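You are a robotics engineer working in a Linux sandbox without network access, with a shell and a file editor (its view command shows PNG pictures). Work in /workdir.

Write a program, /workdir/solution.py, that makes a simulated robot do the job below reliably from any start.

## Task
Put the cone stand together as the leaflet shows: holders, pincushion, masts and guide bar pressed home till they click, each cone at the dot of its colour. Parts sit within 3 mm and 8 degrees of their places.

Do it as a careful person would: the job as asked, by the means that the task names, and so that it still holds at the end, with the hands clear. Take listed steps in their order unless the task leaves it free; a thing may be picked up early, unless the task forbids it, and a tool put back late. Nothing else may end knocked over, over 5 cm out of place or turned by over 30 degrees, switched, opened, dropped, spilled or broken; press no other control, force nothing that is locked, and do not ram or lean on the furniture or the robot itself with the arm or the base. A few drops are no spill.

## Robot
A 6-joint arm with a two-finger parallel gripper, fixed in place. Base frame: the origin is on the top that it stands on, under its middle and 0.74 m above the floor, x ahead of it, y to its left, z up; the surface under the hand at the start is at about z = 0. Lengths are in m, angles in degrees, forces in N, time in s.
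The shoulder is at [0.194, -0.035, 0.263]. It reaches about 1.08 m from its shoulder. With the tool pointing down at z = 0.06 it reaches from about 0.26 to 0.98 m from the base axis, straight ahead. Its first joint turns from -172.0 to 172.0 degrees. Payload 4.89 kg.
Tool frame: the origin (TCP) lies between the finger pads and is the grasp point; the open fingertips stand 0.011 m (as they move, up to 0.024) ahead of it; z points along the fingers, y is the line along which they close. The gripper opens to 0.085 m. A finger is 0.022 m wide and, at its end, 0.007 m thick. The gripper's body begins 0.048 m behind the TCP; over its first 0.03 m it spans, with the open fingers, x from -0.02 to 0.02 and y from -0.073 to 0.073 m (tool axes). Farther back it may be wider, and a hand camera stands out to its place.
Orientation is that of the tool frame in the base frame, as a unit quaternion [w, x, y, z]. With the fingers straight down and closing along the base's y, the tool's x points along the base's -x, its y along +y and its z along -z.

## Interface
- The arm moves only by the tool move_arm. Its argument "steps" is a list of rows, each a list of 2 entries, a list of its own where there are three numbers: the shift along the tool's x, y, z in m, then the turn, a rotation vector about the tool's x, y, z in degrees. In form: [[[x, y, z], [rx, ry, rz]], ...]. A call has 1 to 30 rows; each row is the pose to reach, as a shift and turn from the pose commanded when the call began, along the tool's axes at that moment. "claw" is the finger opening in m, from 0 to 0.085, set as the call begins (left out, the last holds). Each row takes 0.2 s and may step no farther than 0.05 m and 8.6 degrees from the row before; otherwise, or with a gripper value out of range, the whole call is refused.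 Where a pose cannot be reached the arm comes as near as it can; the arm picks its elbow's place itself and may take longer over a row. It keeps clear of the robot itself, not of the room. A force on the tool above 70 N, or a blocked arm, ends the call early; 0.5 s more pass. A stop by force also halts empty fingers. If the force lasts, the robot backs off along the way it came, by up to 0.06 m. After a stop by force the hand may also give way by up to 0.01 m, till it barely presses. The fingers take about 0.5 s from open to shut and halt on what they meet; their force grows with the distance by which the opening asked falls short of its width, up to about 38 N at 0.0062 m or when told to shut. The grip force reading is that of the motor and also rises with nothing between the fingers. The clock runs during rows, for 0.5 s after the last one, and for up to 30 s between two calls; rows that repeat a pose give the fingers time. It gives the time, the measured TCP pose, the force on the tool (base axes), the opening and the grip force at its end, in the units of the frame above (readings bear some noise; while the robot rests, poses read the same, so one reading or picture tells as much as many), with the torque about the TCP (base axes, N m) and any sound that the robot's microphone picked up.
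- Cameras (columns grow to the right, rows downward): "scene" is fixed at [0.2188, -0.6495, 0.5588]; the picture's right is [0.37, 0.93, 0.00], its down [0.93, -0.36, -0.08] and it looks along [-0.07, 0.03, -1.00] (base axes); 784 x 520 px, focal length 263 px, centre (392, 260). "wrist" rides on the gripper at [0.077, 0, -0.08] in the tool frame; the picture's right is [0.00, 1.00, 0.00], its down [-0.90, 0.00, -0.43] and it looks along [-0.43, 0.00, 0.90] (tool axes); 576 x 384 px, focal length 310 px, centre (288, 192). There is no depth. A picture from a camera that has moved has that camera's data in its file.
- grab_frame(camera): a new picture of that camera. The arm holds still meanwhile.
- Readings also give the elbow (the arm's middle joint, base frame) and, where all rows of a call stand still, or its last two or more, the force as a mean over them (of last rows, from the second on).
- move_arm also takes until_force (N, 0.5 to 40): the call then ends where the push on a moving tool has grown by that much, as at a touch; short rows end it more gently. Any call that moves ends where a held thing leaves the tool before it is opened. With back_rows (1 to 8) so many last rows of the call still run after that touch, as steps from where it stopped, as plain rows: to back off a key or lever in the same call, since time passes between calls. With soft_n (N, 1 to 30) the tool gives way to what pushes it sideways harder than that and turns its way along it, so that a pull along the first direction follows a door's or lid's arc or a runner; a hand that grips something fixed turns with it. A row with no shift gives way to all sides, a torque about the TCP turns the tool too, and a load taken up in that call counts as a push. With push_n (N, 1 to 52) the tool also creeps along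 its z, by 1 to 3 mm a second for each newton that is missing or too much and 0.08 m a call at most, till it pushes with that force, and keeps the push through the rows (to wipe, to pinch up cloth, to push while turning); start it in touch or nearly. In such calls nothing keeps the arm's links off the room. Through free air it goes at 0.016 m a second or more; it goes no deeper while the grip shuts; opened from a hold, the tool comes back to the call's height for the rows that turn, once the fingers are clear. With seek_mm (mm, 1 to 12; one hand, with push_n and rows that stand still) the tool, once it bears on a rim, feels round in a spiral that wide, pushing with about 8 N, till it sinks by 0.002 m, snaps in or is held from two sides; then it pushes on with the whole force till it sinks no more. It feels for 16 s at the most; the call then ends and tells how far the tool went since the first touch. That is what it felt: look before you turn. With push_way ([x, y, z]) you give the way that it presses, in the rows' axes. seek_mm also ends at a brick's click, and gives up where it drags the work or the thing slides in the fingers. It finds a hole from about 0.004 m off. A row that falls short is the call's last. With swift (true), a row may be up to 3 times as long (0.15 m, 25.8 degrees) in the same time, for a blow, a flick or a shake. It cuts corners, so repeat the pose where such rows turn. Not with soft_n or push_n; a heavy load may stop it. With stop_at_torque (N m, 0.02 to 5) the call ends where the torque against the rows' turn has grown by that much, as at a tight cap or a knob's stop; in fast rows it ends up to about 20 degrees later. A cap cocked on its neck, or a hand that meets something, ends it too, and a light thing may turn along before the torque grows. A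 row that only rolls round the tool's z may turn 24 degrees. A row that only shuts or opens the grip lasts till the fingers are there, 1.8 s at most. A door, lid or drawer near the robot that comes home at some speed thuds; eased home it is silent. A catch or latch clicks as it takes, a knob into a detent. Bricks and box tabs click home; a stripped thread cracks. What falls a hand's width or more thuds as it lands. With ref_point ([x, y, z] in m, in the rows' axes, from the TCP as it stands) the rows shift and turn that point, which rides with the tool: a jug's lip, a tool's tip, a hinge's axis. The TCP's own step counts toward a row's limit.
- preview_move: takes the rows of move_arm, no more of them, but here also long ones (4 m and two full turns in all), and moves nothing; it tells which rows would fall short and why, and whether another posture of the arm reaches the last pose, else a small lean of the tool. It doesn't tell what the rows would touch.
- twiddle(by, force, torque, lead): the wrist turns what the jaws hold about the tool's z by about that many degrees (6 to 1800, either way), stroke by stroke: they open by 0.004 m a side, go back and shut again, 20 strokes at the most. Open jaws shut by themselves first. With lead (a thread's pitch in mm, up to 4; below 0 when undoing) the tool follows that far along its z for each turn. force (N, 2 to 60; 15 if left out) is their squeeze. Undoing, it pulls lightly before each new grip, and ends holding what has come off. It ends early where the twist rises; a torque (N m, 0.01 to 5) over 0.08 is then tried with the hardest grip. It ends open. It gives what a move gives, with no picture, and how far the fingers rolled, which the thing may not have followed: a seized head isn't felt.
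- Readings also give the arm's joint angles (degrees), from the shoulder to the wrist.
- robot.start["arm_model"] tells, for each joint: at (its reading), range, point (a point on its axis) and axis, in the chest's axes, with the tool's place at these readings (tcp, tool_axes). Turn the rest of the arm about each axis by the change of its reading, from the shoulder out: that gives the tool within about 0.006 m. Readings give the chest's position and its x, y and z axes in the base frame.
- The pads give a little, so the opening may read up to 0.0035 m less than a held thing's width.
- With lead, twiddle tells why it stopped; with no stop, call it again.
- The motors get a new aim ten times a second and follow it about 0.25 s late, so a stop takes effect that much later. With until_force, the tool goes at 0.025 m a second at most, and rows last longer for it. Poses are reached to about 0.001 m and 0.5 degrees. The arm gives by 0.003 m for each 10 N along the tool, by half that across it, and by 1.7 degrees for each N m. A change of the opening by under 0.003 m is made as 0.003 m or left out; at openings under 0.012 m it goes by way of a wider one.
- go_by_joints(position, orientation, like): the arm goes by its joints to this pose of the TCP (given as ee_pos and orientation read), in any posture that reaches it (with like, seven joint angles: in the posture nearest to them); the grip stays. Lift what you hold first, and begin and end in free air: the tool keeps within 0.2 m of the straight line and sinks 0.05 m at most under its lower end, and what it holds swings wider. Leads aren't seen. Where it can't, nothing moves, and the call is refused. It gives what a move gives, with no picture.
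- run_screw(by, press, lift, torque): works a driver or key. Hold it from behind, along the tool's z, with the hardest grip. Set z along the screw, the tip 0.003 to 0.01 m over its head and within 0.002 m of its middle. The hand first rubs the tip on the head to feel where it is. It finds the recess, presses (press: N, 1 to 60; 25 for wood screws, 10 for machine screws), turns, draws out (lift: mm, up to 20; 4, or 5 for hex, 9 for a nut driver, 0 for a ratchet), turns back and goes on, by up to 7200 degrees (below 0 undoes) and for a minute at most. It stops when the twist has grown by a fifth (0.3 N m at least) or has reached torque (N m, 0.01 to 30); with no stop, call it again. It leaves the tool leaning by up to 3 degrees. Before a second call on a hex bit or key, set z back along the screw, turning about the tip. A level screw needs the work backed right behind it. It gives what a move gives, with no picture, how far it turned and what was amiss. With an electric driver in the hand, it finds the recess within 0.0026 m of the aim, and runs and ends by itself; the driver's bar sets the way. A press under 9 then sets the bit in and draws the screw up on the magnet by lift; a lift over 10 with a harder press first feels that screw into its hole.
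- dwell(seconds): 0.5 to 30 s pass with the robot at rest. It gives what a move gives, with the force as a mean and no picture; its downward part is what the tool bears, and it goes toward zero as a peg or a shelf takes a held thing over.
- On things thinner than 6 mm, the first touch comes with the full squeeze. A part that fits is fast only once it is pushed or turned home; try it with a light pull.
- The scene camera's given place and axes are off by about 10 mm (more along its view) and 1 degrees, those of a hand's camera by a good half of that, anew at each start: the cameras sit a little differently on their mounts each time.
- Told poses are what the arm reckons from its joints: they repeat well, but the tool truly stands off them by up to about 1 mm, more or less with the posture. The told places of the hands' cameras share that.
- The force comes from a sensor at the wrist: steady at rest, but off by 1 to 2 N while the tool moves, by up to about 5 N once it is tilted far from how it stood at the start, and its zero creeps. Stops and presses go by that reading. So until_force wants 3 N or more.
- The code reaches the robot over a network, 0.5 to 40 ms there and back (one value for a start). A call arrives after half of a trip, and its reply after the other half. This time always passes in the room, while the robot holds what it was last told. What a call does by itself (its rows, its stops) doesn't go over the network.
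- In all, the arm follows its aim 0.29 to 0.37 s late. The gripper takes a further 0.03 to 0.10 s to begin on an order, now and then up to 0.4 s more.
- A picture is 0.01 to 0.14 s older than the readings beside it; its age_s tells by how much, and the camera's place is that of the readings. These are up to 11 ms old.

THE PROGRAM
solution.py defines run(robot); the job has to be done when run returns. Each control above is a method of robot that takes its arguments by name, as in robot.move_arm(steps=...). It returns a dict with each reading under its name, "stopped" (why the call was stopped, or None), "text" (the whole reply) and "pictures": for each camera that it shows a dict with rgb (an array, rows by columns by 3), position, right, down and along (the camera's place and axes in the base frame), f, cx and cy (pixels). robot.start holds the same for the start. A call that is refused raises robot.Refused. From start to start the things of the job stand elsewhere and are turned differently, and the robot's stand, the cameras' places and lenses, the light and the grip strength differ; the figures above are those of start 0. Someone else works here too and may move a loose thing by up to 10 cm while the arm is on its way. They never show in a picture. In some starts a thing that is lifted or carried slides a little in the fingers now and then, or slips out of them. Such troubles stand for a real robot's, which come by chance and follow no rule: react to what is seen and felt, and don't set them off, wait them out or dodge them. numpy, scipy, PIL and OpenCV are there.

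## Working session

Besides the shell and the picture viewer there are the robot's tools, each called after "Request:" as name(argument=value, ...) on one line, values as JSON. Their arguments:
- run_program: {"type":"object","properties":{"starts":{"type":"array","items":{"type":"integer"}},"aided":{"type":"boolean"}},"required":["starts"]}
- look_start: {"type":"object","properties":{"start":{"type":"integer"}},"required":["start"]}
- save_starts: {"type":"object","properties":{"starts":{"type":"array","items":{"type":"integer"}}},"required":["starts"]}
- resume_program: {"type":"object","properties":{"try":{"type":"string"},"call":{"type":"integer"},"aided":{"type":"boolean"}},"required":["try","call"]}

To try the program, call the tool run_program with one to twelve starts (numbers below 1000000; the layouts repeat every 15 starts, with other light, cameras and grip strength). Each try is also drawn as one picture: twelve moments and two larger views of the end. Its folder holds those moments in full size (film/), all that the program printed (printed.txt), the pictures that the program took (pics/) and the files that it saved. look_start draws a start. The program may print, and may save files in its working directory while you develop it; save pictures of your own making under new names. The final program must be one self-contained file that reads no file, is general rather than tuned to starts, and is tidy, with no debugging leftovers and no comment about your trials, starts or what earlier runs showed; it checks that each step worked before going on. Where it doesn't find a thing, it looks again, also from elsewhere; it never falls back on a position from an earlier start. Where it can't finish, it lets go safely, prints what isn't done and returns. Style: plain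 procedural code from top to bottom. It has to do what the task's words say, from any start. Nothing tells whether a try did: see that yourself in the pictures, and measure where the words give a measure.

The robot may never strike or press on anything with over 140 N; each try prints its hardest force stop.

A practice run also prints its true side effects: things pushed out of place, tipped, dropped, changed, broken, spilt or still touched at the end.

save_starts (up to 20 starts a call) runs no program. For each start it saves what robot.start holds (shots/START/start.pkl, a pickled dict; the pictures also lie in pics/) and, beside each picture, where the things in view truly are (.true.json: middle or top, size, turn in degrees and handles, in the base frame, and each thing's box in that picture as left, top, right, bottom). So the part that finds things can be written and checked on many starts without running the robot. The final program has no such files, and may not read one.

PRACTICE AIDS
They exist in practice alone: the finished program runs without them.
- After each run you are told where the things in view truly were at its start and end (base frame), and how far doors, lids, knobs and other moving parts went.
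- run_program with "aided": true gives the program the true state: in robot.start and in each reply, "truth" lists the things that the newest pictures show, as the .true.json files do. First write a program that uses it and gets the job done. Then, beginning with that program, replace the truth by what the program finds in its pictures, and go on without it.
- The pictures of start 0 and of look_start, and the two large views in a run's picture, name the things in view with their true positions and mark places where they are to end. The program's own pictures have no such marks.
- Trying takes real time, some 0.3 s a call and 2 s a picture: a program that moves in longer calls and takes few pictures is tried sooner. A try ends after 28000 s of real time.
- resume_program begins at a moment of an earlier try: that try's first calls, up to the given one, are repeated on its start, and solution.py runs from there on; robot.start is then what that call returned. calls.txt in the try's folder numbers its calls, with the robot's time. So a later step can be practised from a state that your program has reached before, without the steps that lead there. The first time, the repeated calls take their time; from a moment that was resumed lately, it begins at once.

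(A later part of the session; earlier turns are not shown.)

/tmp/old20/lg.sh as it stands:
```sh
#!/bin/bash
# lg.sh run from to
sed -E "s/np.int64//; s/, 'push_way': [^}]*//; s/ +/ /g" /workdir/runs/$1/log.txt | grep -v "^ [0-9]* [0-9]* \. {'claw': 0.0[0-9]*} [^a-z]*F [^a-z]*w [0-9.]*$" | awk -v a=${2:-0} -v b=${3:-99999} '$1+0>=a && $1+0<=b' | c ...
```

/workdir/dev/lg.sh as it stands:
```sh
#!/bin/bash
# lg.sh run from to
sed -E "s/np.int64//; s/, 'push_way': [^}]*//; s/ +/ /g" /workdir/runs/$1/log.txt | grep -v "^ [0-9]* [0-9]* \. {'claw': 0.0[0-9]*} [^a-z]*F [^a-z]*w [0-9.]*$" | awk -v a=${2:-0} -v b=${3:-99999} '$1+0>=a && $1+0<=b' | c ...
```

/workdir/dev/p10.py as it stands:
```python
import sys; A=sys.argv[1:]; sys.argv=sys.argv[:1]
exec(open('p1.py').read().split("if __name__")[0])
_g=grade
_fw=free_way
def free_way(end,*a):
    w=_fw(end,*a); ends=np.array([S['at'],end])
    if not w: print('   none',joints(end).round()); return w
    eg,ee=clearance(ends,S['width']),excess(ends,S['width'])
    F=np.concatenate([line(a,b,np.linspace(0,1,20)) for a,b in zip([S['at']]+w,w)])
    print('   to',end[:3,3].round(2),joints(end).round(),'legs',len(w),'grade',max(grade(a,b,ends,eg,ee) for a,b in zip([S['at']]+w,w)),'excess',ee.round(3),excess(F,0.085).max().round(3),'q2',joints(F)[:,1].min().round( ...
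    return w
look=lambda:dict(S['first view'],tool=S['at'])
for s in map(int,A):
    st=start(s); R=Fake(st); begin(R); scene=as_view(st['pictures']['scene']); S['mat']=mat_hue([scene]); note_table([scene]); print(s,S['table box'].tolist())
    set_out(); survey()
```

Request:
run_program(starts=[60,61,62,63,64,65,66,67,69,70,72,75], aided=true)

```text
start 60: the program ran to its end; ended at 990 s after 454 calls; force stops 0; side effects: none; picture: runs/038_start60/film.png
truly, at the start (base frame, m): cone stand base middle [0.222, -0.48, 0.042], turned -69.0 degrees; red overlock cone middle [0.161, -0.738, 0.058], turned 78.0 degrees; yellow overlock cone middle [0.202, -0.822, 0.058], turned 157.0 degrees; green overlock cone middle [0.049, -0.848, 0.022], turned 93.0 degrees; blue overlock cone middle [0.235, -0.717, 0.058], turned 180.0 degrees; cone holder middle [0.36, -0.831, 0.031], turned -180.0 degrees; cone holder middle [0.36, -0.699, 0.031], turned 180.0 degrees; cone holder middle [0.3, -0.857, 0.024], turned 61.0 degrees; cone holder middle [0.31, -0.746, 0.024], turned 80.0 degrees; green lower mast middle [0.247, -0.201, 0.055], turned 163.0 degrees; white upper mast middle [0.283, -0.087, 0.048], turned 163.0 degrees; thread guide bar middle [0.194, -0.122, 0.024], turned 73.0 degrees; pink pincushion middle [0.361, -0.174, 0.03], turned 163.0 degrees; cone stand leaflet middle [-0.024, -0.456, 0.133], turned 90.0 degrees; cone board middle [0.26, -0.765, 0.005], turned 90.0 degrees
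truly, at the end (base frame, m): cone stand base middle [0.278, -0.451, 0.042], turned -71.0 degrees; red overlock cone middle [0.223, -0.361, 0.071], turned 98.0 degrees; yellow overlock cone middle [0.245, -0.426, 0.071], turned 151.0 degrees; green overlock cone middle [0.268, -0.491, 0.071], turned -66.0 degrees; blue overlock cone middle [0.291, -0.556, 0.071], turned -175.0 degrees; cone holder middle [0.246, -0.426, 0.044], turned -102.0 degrees; cone holder middle [0.268, -0.491, 0.044], turned -144.0 degrees; green lower mast middle [0.323, -0.435, 0.074], turned -70.0 degrees; white upper mast middle [0.323, -0.435, 0.152], turned -71.0 degrees; thread guide bar middle [0.323, -0.435, 0.198], turned 109.0 degrees; pink pincushion middle [0.352, -0.531, 0.044], turned 137.0 degrees; cone stand leaflet middle [-0.024, -0.456, 0.133], turned 90.0 degrees; mast board middle [0.28, -0.149, 0.01], turned 73.0 degrees; cone board middle [0.26, -0.765, 0.005], turned 90.0 degrees
The cone stand is put together.
calls 454 robot time 990.2 cpu 110

start 61: the program crashed; ended at 2 s after 1 calls; force stops 0; side effects: none; picture: runs/038_start61/film.png
truly, at the start (base frame, m): cone stand base middle [0.47, 0.228, 0.042], turned -128.0 degrees; red overlock cone middle [0.233, 0.39, 0.058], turned 90.0 degrees; yellow overlock cone middle [0.152, 0.312, 0.058], turned -16.0 degrees; green overlock cone middle [0.137, 0.39, 0.058], turned 90.0 degrees; blue overlock cone middle [0.265, 0.303, 0.058], turned -81.0 degrees; cone holder middle [0.057, 0.202, 0.018], turned -141.0 degrees; cone holder middle [0.281, 0.205, 0.024], turned 120.0 degrees; cone holder middle [0.013, 0.268, 0.015], turned 29.0 degrees; cone holder middle [0.174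, 0.232, 0.024], turned 141.0 degrees; green lower mast middle [0.717, 0.319, 0.055], turned 95.0 degrees; white upper mast middle [0.837, 0.329, 0.048], turned 95.0 degrees; thread guide bar middle [0.77, 0.399, 0.024], turned 5.0 degrees; pink pincushion middle [0.736, 0.118, 0.021], turned -136.0 degrees; cone stand leaflet middle [0.407, 0.555, 0.133], turned -4.0 degrees; cone board middle [0.185, 0.29, 0.005], turned 0.0 degrees
truly, at the end (base frame, m): cone stand base middle [0.47, 0.228, 0.042], turned -128.0 degrees; red overlock cone middle [0.233, 0.39, 0.058], turned 90.0 degrees; yellow overlock cone middle [0.152, 0.312, 0.058], turned -16.0 degrees; green overlock cone middle [0.137, 0.39, 0.058], turned 90.0 degrees; blue overlock cone middle [0.265, 0.303, 0.058], turned -81.0 degrees; cone holder middle [0.057, 0.202, 0.018], turned -141.0 degrees; cone holder middle [0.281, 0.205, 0.024], turned 120.0 degrees; cone holder middle [0.013, 0.268, 0.015], turned 29.0 degrees; cone holder middle [0.174, 0.232, 0.024], turned 141.0 degrees; green lower mast middle [0.717, 0.319, 0.055], turned 95.0 degrees; white upper mast middle [0.837, 0.329, 0.048], turned 95.0 degrees; thread guide bar middle [0.77, 0.399, 0.024], turned 5.0 degrees; pink pincushion middle [0.736, 0.118, 0.021], turned -136.0 degrees; cone stand leaflet middle [0.407, 0.555, 0.133], turned -4.0 degrees; cone board middle [0.185, 0.29, 0.005], turned 0.0 degrees
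Traceback (most recent call last):
  File "solution.py", line 1795, in run
    _run(_Spy(robot))
    ~~~~^^^^^^^^^^^^^
  File "solution.py", line 1707, in run
    learn_table(as_view(robot.start['pictures']['scene']))
    ~~~~~~~~~~~^^^^^^^^^^^^^^^^^^^^^^^^^^^^^^^^^^^^^^^^^^^
  File "solution.py", line 1760, in wrapped
    try: r = f(*a, **k)
             ~^^^^^^^^^
  File "solution.py", line 1134, in learn_table
    views = survey()
  File "solution.py", line 1760, in wrapped
    try: r = f(*a, **k)
             ~^^^^^^^^^
  File "solution.py", line 993, in survey
    seen = np.array([would_see(t, spots) for t in T]).reshape(len(T), -1) * (np.linalg.norm(spots - lens[:, None], axis=2) < 0.62)
           ~~~~~~~~~~~~~~~~~~~~~~~~~~~~~~~~~~~~~~~~~~~~~~~~~~^^^^^^^^^^^^
ValueError: cannot reshape array of size 0 into shape (0,newaxis)

start 62: the program ran to its end; ended at 923 s after 424 calls; force stops 0; side effects: none; picture: runs/038_start62/film.png
truly, at the start (base frame, m): cone stand base middle [0.313, -0.48, 0.042], turned -40.0 degrees; red overlock cone middle [0.16, -0.717, 0.058], turned 180.0 degrees; yellow overlock cone middle [0.235, -0.813, 0.058], turned 180.0 degrees; green overlock cone middle [0.16, -0.813, 0.058], turned 180.0 degrees; blue overlock cone middle [0.233, -0.693, 0.058], turned -93.0 degrees; cone holder middle [0.358, -0.818, 0.024], turned 54.0 degrees; cone holder middle [0.354, -0.75, 0.024], turned 134.0 degrees; cone holder middle [0.298, -0.831, 0.031], turned 180.0 degrees; cone holder middle [0.298, -0.699, 0.031], turned 180.0 degrees; green lower mast middle [0.23, -0.257, 0.055], turned 175.0 degrees; white upper mast middle [0.24, -0.138, 0.048], turned 175.0 degrees; thread guide bar middle [0.16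, -0.191, 0.024], turned 85.0 degrees; pink pincushion middle [0.436, -0.211, 0.021], turned -105.0 degrees; mast board middle [0.25, -0.199, 0.01], turned 85.0 degrees
truly, at the end (base frame, m): cone stand base middle [0.312, -0.479, 0.042], turned -40.0 degrees; red overlock cone middle [0.219, -0.431, 0.071], turned -168.0 degrees; yellow overlock cone middle [0.272, -0.475, 0.071], turned -174.0 degrees; green overlock cone middle [0.325, -0.518, 0.071], turned -155.0 degrees; blue overlock cone middle [0.378, -0.563, 0.071], turned -39.0 degrees; cone holder middle [0.271, -0.474, 0.044], turned -137.0 degrees; cone holder middle [0.325, -0.518, 0.045], turned -167.0 degrees; green lower mast middle [0.343, -0.442, 0.074], turned -40.0 degrees; white upper mast middle [0.343, -0.442, 0.152], turned 140.0 degrees; thread guide bar middle [0.343, -0.442, 0.198], turned 140.0 degrees; pink pincushion middle [0.417, -0.509, 0.044], turned -135.0 degrees; cone stand leaflet middle [-0.015, -0.48, 0.133], turned 90.0 degrees; cone board middle [0.26, -0.765, 0.005], turned 90.0 degrees; mast board middle [0.25, -0.199, 0.01], turned 85.0 degrees
Trying again: the holder slipped out of the fingers.
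The cone stand is put together.
calls 424 robot time 923.3 cpu 87

start 63: the program ran to its end; ended at 890 s after 397 calls; force stops 0; side effects: none; picture: runs/038_start63/film.png
truly, at the start (base frame, m): cone stand base middle [0.334, -0.473, 0.042], turned 142.0 degrees; red overlock cone middle [0.16, -0.717, 0.058], turned 180.0 degrees; yellow overlock cone middle [0.198, -0.94, 0.022], turned -2.0 degrees; green overlock cone middle [0.145, -0.793, 0.058], turned -31.0 degrees; blue overlock cone middle [0.235, -0.717, 0.058], turned 180.0 degrees; cone holder middle [0.36, -0.831, 0.031], turned 180.0 degrees; cone holder middle [0.36, -0.699, 0.031], turned 180.0 degrees; cone holder middle [0.298, -0.831, 0.031], turned 180.0 degrees; cone holder middle [0.316, -0.757, 0.024], turned -97.0 degrees; green lower mast middle [0.239, -0.23, 0.055], turned 179.0 degrees; white upper mast middle [0.241, -0.111, 0.048], turned 179.0 degrees; thread guide bar middle [0.165, -0.169, 0.024], turned 89.0 degrees; pink pincushion middle [0.427, -0.203, 0.021], turned 130.0 degrees; mast board middle [0.255, -0.171, 0.01], turned 89.0 degrees
truly, at the end (base frame, m): cone stand base middle [0.334, -0.473, 0.042], turned 142.0 degrees; red overlock cone middle [0.43, -0.519, 0.071], turned -153.0 degrees; yellow overlock cone middle [0.375, -0.476, 0.071], turned 176.0 degrees; green overlock cone middle [0.32, -0.435, 0.071], turned 1.0 degrees; blue overlock cone middle [0.265, -0.393, 0.071], turned -177.0 degrees; cone holder middle [0.375, -0.476, 0.044], turned -172.0 degrees; cone holder middle [0.32, -0.434, 0.044], turned -170.0 degrees; cone holder middle [0.265, -0.392, 0.044], turned -89.0 degrees; green lower mast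 middle [0.305, -0.511, 0.074], turned 142.0 degrees; white upper mast middle [0.305, -0.511, 0.152], turned 142.0 degrees; thread guide bar middle [0.305, -0.511, 0.198], turned 142.0 degrees; pink pincushion middle [0.228, -0.447, 0.044], turned 103.0 degrees; mast board middle [0.255, -0.171, 0.01], turned 89.0 degrees; cone stand leaflet middle [-0.016, -0.514, 0.133], turned 89.0 degrees; cone board middle [0.26, -0.765, 0.005], turned 90.0 degrees
The cone stand is put together.
calls 397 robot time 889.7 cpu 84

start 64: the program ran to its end; ended at 909 s after 413 calls; force stops 0; side effects: none; picture: runs/038_start64/film.png
truly, at the start (base frame, m): cone stand base middle [0.334, -0.475, 0.042], turned 10.0 degrees; red overlock cone middle [0.16, -0.717, 0.058], turned 180.0 degrees; yellow overlock cone middle [0.235, -0.813, 0.058], turned 180.0 degrees; green overlock cone middle [0.131, -0.828, 0.058], turned -61.0 degrees; blue overlock cone middle [0.229, -0.692, 0.058], turned 82.0 degrees; cone holder middle [0.352, -0.854, 0.024], turned -99.0 degrees; cone holder middle [0.349, -0.772, 0.024], turned 24.0 degrees; cone holder middle [0.298, -0.831, 0.031], turned 180.0 degrees; cone holder middle [0.298, -0.699, 0.031], turned -180.0 degrees; green lower mast middle [0.229, -0.241, 0.055], turned 176.0 degrees; white upper mast middle [0.237, -0.121, 0.048], turned 176.0 degrees; thread guide bar middle [0.158, -0.176, 0.024], turned 86.0 degrees; pink pincushion middle [0.431, -0.165, 0.021], turned -79.0 degrees; cone stand leaflet middle [-0.012, -0.522, 0.133], turned 89.0 degrees; mast board middle [0.248, -0.182, 0.01], turned 86.0 degrees
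truly, at the end (base frame, m): cone stand base middle [0.334, -0.475, 0.042], turned 10.0 degrees; red overlock cone middle [0.237, -0.515, 0.071], turned -167.0 degrees; yellow overlock cone middle [0.305, -0.503, 0.071], turned -170.0 degrees; green overlock cone middle [0.373, -0.491, 0.071], turned -52.0 degrees; blue overlock cone middle [0.44, -0.478, 0.071], turned 108.0 degrees; green lower mast middle [0.326, -0.428, 0.074], turned -170.0 degrees; white upper mast middle [0.326, -0.428, 0.152], turned -170.0 degrees; thread guide bar middle [0.326, -0.428, 0.198], turned 10.0 degrees; pink pincushion middle [0.425, -0.414, 0.044], turned -103.0 degrees; cone board middle [0.26, -0.765, 0.005], turned 90.0 degrees; cone stand leaflet middle [-0.012, -0.522, 0.133], turned 89.0 degrees; mast board middle [0.248, -0.182, 0.01], turned 86.0 degrees
Trying again: the holder is not where it was.
The cone stand is put together.
calls 413 robot time 909.3 cpu 83

start 65: the program ran to its end; ended at 1047 s after 478 calls; force stops 0; side effects: none; picture: runs/038_start65/film.png
truly, at the start (base frame, m): cone stand base middle [0.305, -0.457, 0.042], turned 32.0 degrees; red overlock cone middle [0.16, -0.717, 0.058], turned -180.0 degrees; yellow overlock cone middle [0.235, -0.813, 0.058], turned -180.0 degrees; green overlock cone middle [0.053, -0.842, 0.022], turned -93.0 degrees; blue overlock cone middle [0.235, -0.717, 0.058], turned -180.0 degrees; cone holder middle [0.344, -0.762, 0.024], turned 100.0 degrees; cone holder middle [0.36, -0.699, 0.031], turned -180.0 degrees; cone holder middle [0.295, -0.85, 0.024], turned -116.0 degrees; cone holder middle [0.298, -0.699, 0.031], turned -180.0 degrees; green lower mast middle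 [0.255, -0.228, 0.055], turned -175.0 degrees; white upper mast middle [0.245, -0.108, 0.048], turned -175.0 degrees; thread guide bar middle [0.176, -0.174, 0.024], turned 95.0 degrees; pink pincushion middle [0.35, -0.159, 0.03], turned -175.0 degrees; cone stand leaflet middle [-0.017, -0.496, 0.133], turned 90.0 degrees; cone board middle [0.26, -0.765, 0.005], turned 90.0 degrees; mast board middle [0.265, -0.167, 0.01], turned 95.0 degrees
truly, at the end (base frame, m): cone stand base middle [0.306, -0.457, 0.042], turned 32.0 degrees; red overlock cone middle [0.23, -0.532, 0.071], turned -173.0 degrees; yellow overlock cone middle [0.288, -0.494, 0.071], turned -158.0 degrees; green overlock cone middle [0.346, -0.457, 0.071], turned 138.0 degrees; blue overlock cone middle [0.405, -0.42, 0.071], turned -114.0 degrees; cone holder middle [0.347, -0.457, 0.044], turned -124.0 degrees; cone holder middle [0.405, -0.42, 0.044], turned 155.0 degrees; green lower mast middle [0.28, -0.417, 0.074], turned -148.0 degrees; white upper mast middle [0.28, -0.417, 0.152], turned -148.0 degrees; thread guide bar middle [0.28, -0.417, 0.198], turned 32.0 degrees; pink pincushion middle [0.366, -0.366, 0.044], turned 175.0 degrees; cone stand leaflet middle [-0.017, -0.496, 0.133], turned 90.0 degrees; cone board middle [0.26, -0.765, 0.005], turned 90.0 degrees
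Trying again: the blue cone slipped out of the fingers.
The cone stand is put together.
calls 478 robot time 1047.2 cpu 110

start 66: the program ran to its end; ended at 1056 s after 491 calls; force stops 0; side effects: none; picture: runs/038_start66/film.png
truly, at the start (base frame, m): cone stand base middle [0.301, -0.475, 0.042], turned -148.0 degrees; red overlock cone middle [0.16, -0.717, 0.058], turned 180.0 degrees; yellow overlock cone middle [0.235, -0.813, 0.058], turned 180.0 degrees; green overlock cone middle [0.091, -0.918, 0.022], turned -12.0 degrees; blue overlock cone middle [0.235, -0.717, 0.058], turned 180.0 degrees; cone holder middle [0.355, -0.864, 0.024], turned 164.0 degrees; cone holder middle [0.35, -0.731, 0.024], turned 157.0 degrees; cone holder middle [0.298, -0.831, 0.031], turned 180.0 degrees; cone holder middle [0.298, -0.699, 0.031], turned 180.0 degrees; green lower mast middle [0.252, -0.25, 0.055], turned 176.0 degrees; white upper mast middle [0.26, -0.13, 0.048], turned 176.0 degrees; thread guide bar middle [0.182, -0.185, 0.024], turned 86.0 degrees; pink pincushion middle [0.497, -0.223, 0.02], turned 73.0 degrees; cone stand leaflet middle [-0.015, -0.48, 0.133], turned 90.0 degrees; vinyl record middle [-0.113, -1.14, 0.168], turned 180.0 degrees; vinyl record middle [-0.223, -1.14, 0.168], turned 180.0 degrees
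truly, at the end (base frame, m): cone stand base middle [0.301, -0.475, 0.042], turned -148.0 degrees; red overlock cone middle [0.377, -0.402, 0.071], turned -150.0 degrees; yellow overlock cone middle [0.319, -0.438, 0.071], turned -117.0 degrees; green overlock cone middle [0.26, -0.475, 0.071], turned 51.0 degrees; blue overlock cone middle [0.202, -0.512, 0.071], turned -178.0 degrees; cone holder middle [0.319, -0.438, 0.044], turned -169.0 degrees; cone holder middle [0.26, -0.475, 0.044], turned -169.0 degrees; cone holder middle [0.202, -0.511, 0.044], turned 160.0 degrees; green lower mast middle [0.327, -0.516, 0.074], turned -148.0 degrees; white upper mast middle [0.327, -0.516, 0.152], turned -148.0 degrees; thread guide bar middle [0.327, -0.516, 0.198], turned 32.0 degrees; pink pincushion middle [0.24, -0.566, 0.044], turned -180.0 degrees; cone stand leaflet middle [-0.015, -0.48, 0.133], turned 90.0 degrees; mast board middle [0.271, -0.191, 0.01], turned 86.0 degrees; cone board middle [0.26, -0.765, 0.005], turned 90.0 degrees
Trying again: the holder slipped out of the fingers.
Trying again: the holder is not where it was.
The cone stand is put together.
calls 491 robot time 1056.2 cpu 120

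start 67: the program ran to its end; ended at 969 s after 443 calls; force stops 0; side effects: none; picture: runs/038_start67/film.png
truly, at the start (base frame, m): cone stand base middle [0.338, -0.508, 0.042], turned 29.0 degrees; red overlock cone middle [0.16, -0.717, 0.058], turned -180.0 degrees; yellow overlock cone middle [0.266, -0.846, 0.058], turned -95.0 degrees; green overlock cone middle [0.183, -0.864, 0.058], turned 157.0 degrees; blue overlock cone middle [0.235, -0.717, 0.058], turned -180.0 degrees; cone holder middle [0.354, -0.75, 0.024], turned 158.0 degrees; cone holder middle [0.391, -0.677, 0.024], turned -42.0 degrees; cone holder middle [0.349, -0.888, 0.019], turned -27.0 degrees; cone holder middle [0.298, -0.699, 0.031], turned -180.0 degrees; green lower mast middle [0.277, -0.231, 0.055], turned -164.0 degrees; white upper mast middle [0.245, -0.115, 0.048], turned -164.0 degrees; thread guide bar middle [0.189, -0.193, 0.024], turned 106.0 degrees; pink pincushion middle [0.427, -0.146, 0.02], turned 30.0 degrees; mast board middle [0.276, -0.169, 0.01], turned 106.0 degrees
truly, at the end (base frame, m): cone stand base middle [0.338, -0.508, 0.042], turned 29.0 degrees; red overlock cone middle [0.258, -0.577, 0.071], turned -180.0 degrees; yellow overlock cone middle [0.318, -0.544, 0.071], turned -79.0 degrees; green overlock cone middle [0.379, -0.511, 0.071], turned 169.0 degrees; blue overlock cone middle [0.439, -0.478, 0.071], turned -156.0 degrees; cone holder middle [0.318, -0.544, 0.044], turned -100.0 degrees; cone holder middle [0.379, -0.511, 0.044], turned -56.0 degrees; cone holder middle [0.258, -0.577, 0.044], turned 175.0 degrees; green lower mast middle [0.315, -0.466, 0.074], turned -151.0 degrees; white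 upper mast middle [0.315, -0.466, 0.152], turned -151.0 degrees; thread guide bar middle [0.315, -0.466, 0.198], turned 29.0 degrees; pink pincushion middle [0.404, -0.421, 0.044], turned -21.0 degrees; cone board middle [0.26, -0.765, 0.005], turned 90.0 degrees; cone stand leaflet middle [-0.012, -0.499, 0.133], turned 88.0 degrees
Trying again: the holder slipped out of the fingers.
The cone stand is put together.
calls 443 robot time 969.1 cpu 97

start 69: the program ran to its end; ended at 939 s after 423 calls; force stops 0; side effects: none; picture: runs/038_start69/film.png
truly, at the start (base frame, m): cone stand base middle [0.203, -0.491, 0.042], turned 95.0 degrees; red overlock cone middle [0.16, -0.717, 0.058], turned 180.0 degrees; yellow overlock cone middle [0.235, -0.813, 0.058], turned 180.0 degrees; green overlock cone middle [0.145, -0.844, 0.058], turned 68.0 degrees; blue overlock cone middle [0.235, -0.717, 0.058], turned 180.0 degrees; cone holder middle [0.36, -0.831, 0.031], turned 180.0 degrees; cone holder middle [0.352, -0.712, 0.024], turned -18.0 degrees; cone holder middle [0.298, -0.831, 0.031], turned 180.0 degrees; cone holder middle [0.298, -0.699, 0.031], turned 180.0 degrees; green lower mast middle [0.251, -0.208, 0.055], turned 165.0 degrees; white upper mast middle [0.282, -0.092, 0.048], turned 165.0 degrees; thread guide bar middle [0.194, -0.131, 0.024], turned 75.0 degrees; pink pincushion middle [0.363, -0.176, 0.03], turned 165.0 degrees; cone stand leaflet middle [0.004, -0.493, 0.133], turned 90.0 degrees; cone board middle [0.26, -0.765, 0.005], turned 90.0 degrees
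truly, at the end (base frame, m): cone stand base middle [0.203, -0.491, 0.042], turned 95.0 degrees; red overlock cone middle [0.235, -0.592, 0.071], turned -166.0 degrees; yellow overlock cone middle [0.228, -0.523, 0.071], turned -169.0 degrees; green overlock cone middle [0.222, -0.454, 0.071], turned 80.0 degrees; blue overlock cone middle [0.216, -0.386, 0.071], turned -175.0 degrees; green lower mast middle [0.155, -0.495, 0.074], turned -84.0 degrees; white upper mast middle [0.155, -0.495, 0.152], turned 96.0 degrees; thread guide bar middle [0.155, -0.495, 0.198], turned 96.0 degrees; pink pincushion middle [0.15, -0.395, 0.044], turned 111.0 degrees; cone stand leaflet middle [0.004, -0.493, 0.133], turned 90.0 degrees; mast board middle [0.281, -0.154, 0.01], turned 75.0 degrees
Trying again: the red cone slipped out of the fingers.
Trying again: the guide bar slipped round in the fingers.
The cone stand is put together.
calls 423 robot time 939.3 cpu 96

start 70: the program ran to its end; ended at 957 s after 463 calls; force stops 0; side effects: cs green on the floor; picture: runs/038_start70/film.png
truly, at the start (base frame, m): cone stand base middle [0.303, -0.422, 0.042], turned -6.0 degrees; red overlock cone middle [0.16, -0.717, 0.058], turned 180.0 degrees; yellow overlock cone middle [0.235, -0.813, 0.058], turned 180.0 degrees; green overlock cone middle [0.077, -0.923, 0.021], turned -66.0 degrees; blue overlock cone middle [0.235, -0.717, 0.058], turned 180.0 degrees; cone holder middle [0.36, -0.831, 0.031], turned 180.0 degrees; cone holder middle [0.36, -0.699, 0.031], turned 180.0 degrees; cone holder middle [0.293, -0.887, 0.019], turned -82.0 degrees; cone holder middle [0.298, -0.699, 0.031], turned 180.0 degrees; green lower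 mast middle [0.245, -0.255, 0.055], turned -180.0 degrees; white upper mast middle [0.245, -0.135, 0.048], turned -180.0 degrees; thread guide bar middle [0.17, -0.195, 0.024], turned 90.0 degrees; pink pincushion middle [0.345, -0.195, 0.03], turned -180.0 degrees; mast board middle [0.26, -0.195, 0.01], turned 90.0 degrees
truly, at the end (base frame, m): cone stand base middle [0.303, -0.422, 0.042], turned -6.0 degrees; red overlock cone middle [0.198, -0.433, 0.071], turned -177.0 degrees; yellow overlock cone middle [0.266, -0.44, 0.071], turned -171.0 degrees; green overlock cone middle [-0.409, -0.783, -0.691], turned -118.0 degrees; blue overlock cone middle [0.404, -0.454, 0.071], turned -159.0 degrees; cone holder middle [0.335, -0.447, 0.044], turned 179.0 degrees; green lower mast middle [0.245, -0.255, 0.055], turned 180.0 degrees; white upper mast middle [0.245, -0.135, 0.048], turned 180.0 degrees; thread guide bar middle [0.17, -0.195, 0.024], turned 90.0 degrees; pink pincushion middle [0.407, -0.388, 0.044], turned 164.0 degrees; vinyl record middle [-0.057, -1.14, 0.168], turned -180.0 degrees
Trying again: the holder slipped out of the fingers.
Trying again: the blue cone slipped out of the fingers.
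Trying again: the green cone slipped out of the fingers.
Trying again: the green cone cannot be found.
Trying again: the green cone cannot be found.
Not done: green cone, lower mast, upper mast, guide bar.
calls 463 robot time 957.3 cpu 66

start 72: the program ran to its end; ended at 856 s after 401 calls; force stops 0; side effects: none; picture: runs/038_start72/film.png
truly, at the start (base frame, m): cone stand base middle [0.276, -0.473, 0.042], turned 85.0 degrees; red overlock cone middle [0.158, -0.686, 0.058], turned 81.0 degrees; yellow overlock cone middle [0.235, -0.813, 0.058], turned -180.0 degrees; green overlock cone middle [0.162, -0.832, 0.058], turned -65.0 degrees; blue overlock cone middle [0.235, -0.696, 0.058], turned -168.0 degrees; cone holder middle [0.36, -0.831, 0.031], turned -180.0 degrees; cone holder middle [0.372, -0.675, 0.024], turned 92.0 degrees; cone holder middle [0.3, -0.857, 0.024], turned 31.0 degrees; cone holder middle [0.314, -0.752, 0.024], turned 62.0 degrees; green lower mast middle [0.232, -0.225, 0.055], turned -180.0 degrees; white upper mast middle [0.231, -0.105, 0.048], turned -180.0 degrees; thread guide bar middle [0.157, -0.165, 0.024], turned 90.0 degrees; pink pincushion middle [0.425, -0.176, 0.021], turned 93.0 degrees; cone stand leaflet middle [-0.015, -0.48, 0.133], turned 90.0 degrees
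truly, at the end (base frame, m): cone stand base middle [0.276, -0.474, 0.042], turned 85.0 degrees; red overlock cone middle [0.288, -0.578, 0.071], turned 104.0 degrees; yellow overlock cone middle [0.295, -0.51, 0.071], turned 170.0 degrees; green overlock cone middle [0.301, -0.441, 0.071], turned -53.0 degrees; blue overlock cone middle [0.307, -0.373, 0.071], turned -164.0 degrees; cone holder middle [0.288, -0.579, 0.044], turned -169.0 degrees; cone holder middle [0.294, -0.51, 0.044], turned -145.0 degrees; green lower mast middle [0.228, -0.469, 0.074], turned -95.0 degrees; white upper mast middle [0.228, -0.469, 0.152], turned -95.0 degrees; thread guide bar middle [0.228, -0.469, 0.198], turned 85.0 degrees; pink pincushion middle [0.241, -0.37, 0.044], turned 39.0 degrees; cone stand leaflet middle [-0.015, -0.48, 0.133], turned 90.0 degrees; cone board middle [0.26, -0.765, 0.005], turned 90.0 degrees; mast board middle [0.247, -0.165, 0.01], turned 90.0 degrees
The cone stand is put together.
calls 401 robot time 855.6 cpu 91

start 75: the program ran to its end; ended at 963 s after 445 calls; force stops 0; side effects: none; picture: runs/038_start75/film.png
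truly, at the start (base frame, m): cone stand base middle [0.221, -0.48, 0.042], turned -69.0 degrees; red overlock cone middle [0.161, -0.738, 0.058], turned 77.0 degrees; yellow overlock cone middle [0.202, -0.822, 0.058], turned 157.0 degrees; green overlock cone middle [0.049, -0.848, 0.022], turned 93.0 degrees; blue overlock cone middle [0.235, -0.717, 0.058], turned 180.0 degrees; cone holder middle [0.36, -0.831, 0.031], turned 180.0 degrees; cone holder middle [0.36, -0.699, 0.031], turned 180.0 degrees; cone holder middle [0.3, -0.857, 0.024], turned 61.0 degrees; cone holder middle [0.31, -0.746, 0.024], turned 80.0 degrees; green lower mast middle [0.247, -0.202, 0.055], turned 163.0 degrees; white upper mast middle [0.283, -0.087, 0.048], turned 163.0 degrees; thread guide bar middle [0.194, -0.122, 0.024], turned 73.0 degrees; pink pincushion middle [0.361, -0.174, 0.03], turned 163.0 degrees; cone stand leaflet middle [-0.024, -0.456, 0.133], turned 90.0 degrees; cone board middle [0.26, -0.765, 0.005], turned 90.0 degrees
truly, at the end (base frame, m): cone stand base middle [0.221, -0.48, 0.042], turned -69.0 degrees; red overlock cone middle [0.164, -0.392, 0.071], turned 74.0 degrees; yellow overlock cone middle [0.189, -0.456, 0.071], turned 151.0 degrees; green overlock cone middle [0.213, -0.521, 0.071], turned -102.0 degrees; blue overlock cone middle [0.237, -0.585, 0.071], turned 176.0 degrees; cone holder middle [0.189, -0.456, 0.044], turned -117.0 degrees; cone holder middle [0.213, -0.52, 0.044], turned -152.0 degrees; green lower mast middle [0.266, -0.464, 0.074], turned -69.0 degrees; white upper mast middle [0.266, -0.464, 0.152], turned -69.0 degrees; thread guide bar middle [0.266, -0.464, 0.198], turned 111.0 degrees; pink pincushion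 middle [0.298, -0.559, 0.044], turned 132.0 degrees; cone stand leaflet middle [-0.024, -0.456, 0.133], turned 90.0 degrees; cone board middle [0.26, -0.765, 0.005], turned 90.0 degrees; mast board middle [0.28, -0.149, 0.01], turned 73.0 degrees
Trying again: the fingers missed the holder.
The cone stand is put together.
calls 445 robot time 963.2 cpu 103
```

Request:
save_starts(starts=[61])

```text
shots/61: start.pkl, pics/000_scene.true.json, pics/000_wrist.true.json
```

```bash
cd /workdir/dev; python3 p10.py 61 2>&1 | tail -12 | cut -c1-200; N=$(grep "advance ==== green" ../runs/038_start70/log.txt | head -1 | awk '{print $1}'); ./lg.sh 038_start70 $N $((N+70)) 200 | head -40; grep -c leant ../runs/038*/log.txt | tr '\n' ' '
```

```text
61 [[0.48000000000000154, -0.119999999999999], [1.0500000000000023, 0.6600000000000017]]
Traceback (most recent call last):
  File "/workdir/dev/p10.py", line 15, in <module>
    set_out(); survey()
               ~~~~~~^^
  File "<string>", line 64, in survey
ValueError: cannot reshape array of size 0 into shape (0,newaxis)
 295 626 in_place -> blue cone True support 0.61 at [ 0.404 -0.454 0.071] tilt 0 err [-0.4 0.3 -0.1] tilt 0.0/0
 295 626 put_in -> done
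 295 626 advance ==== green cone (failures 0)
 300 637 study -> green cone at [ 0.078 -0.923 0.021] tilt 100 err [0.5 0.2 0.1] tilt 100.4/100
 300 637 take green cone tool tilt 20 at [-9. 0. 47.] open 0.066 gap 24.5 excess 0 q [-93. 71. 44. 129. 104. 43.]
 304 646 . {'until_force': 6.0} [ 0.0854 -0.9157 0.032 ] F [0.7 1.1 0.2] w 0.0661
 307 649 put_down green cone
 308 651 . {} [ 0.0862 -0.9151 0.1617] F [ 0.4 1. -1.1] w 0.0 stopped in row 7: the held thing left the tool
 308 651 TROUBLE in put_down the green cone slipped out of the fingers
 308 651 recover 
 308 651 survey (array([ 0.0862, -0.9151, 0. ]), 0.16, 4)
 309 654 . {} [ 0.2522 -0.778 0.2801] F [0.6 0.3 0.2] w 0.0 heard: thud, thud
 315 670 base_stayed -> True at [ 0.303 -0.421 0.042] tilt 0 err [-0. 1. -0.1] tilt 0.0/0 yaw -0.0 xy [ 302.9998 -420.9733]
 315 670 survey (array([ 0.0862, -0.9151, 0. ]), 0.3, 4)
 323 684 base_stayed -> True at [ 0.303 -0.421 0.042] tilt 0 err [-0. 1. -0.1] tilt 0.0/0 yaw -0.0 xy [ 302.9998 -420.9733]
 323 684 survey (None, 1.3, 10)
 344 724 base_stayed -> True at [ 0.303 -0.421 0.042] tilt 0 err [-0. 1. -0.1] tilt 0.0/0 yaw -0.0 xy [ 302.9998 -420.9733]
 344 724 survey (None, 1.3, 10)
 364 762 base_stayed -> True at [ 0.303 -0.421 0.042] tilt 0 err [-0. 1. -0.1] tilt 0.0/0 yaw -0.0 xy [ 302.9998 -420.9733]
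 364 762 TROUBLE in study the green cone cannot be found
 364 762 advance ==== green cone (failures 2)
 364 762 survey (array([ 0.0862, -0.9151, 0. ]), 0.16, 4)
../runs/038_start60/log.txt:0 ../runs/038_start61/log.txt:0 ../runs/038_start62/log.txt:0 ../runs/038_start63/log.txt:0 ../runs/038_start64/log.txt:0 ../runs/038_start65/log.txt:0 ../runs/038_start66/log.txt:0 ../runs/038_start67/log.txt:0 ../runs/038_start69/log.txt:0 ../runs/038_start70/log.txt:0 ../runs/038_start72/log.txt:0 ../runs/038_start75/log.txt:0 
```

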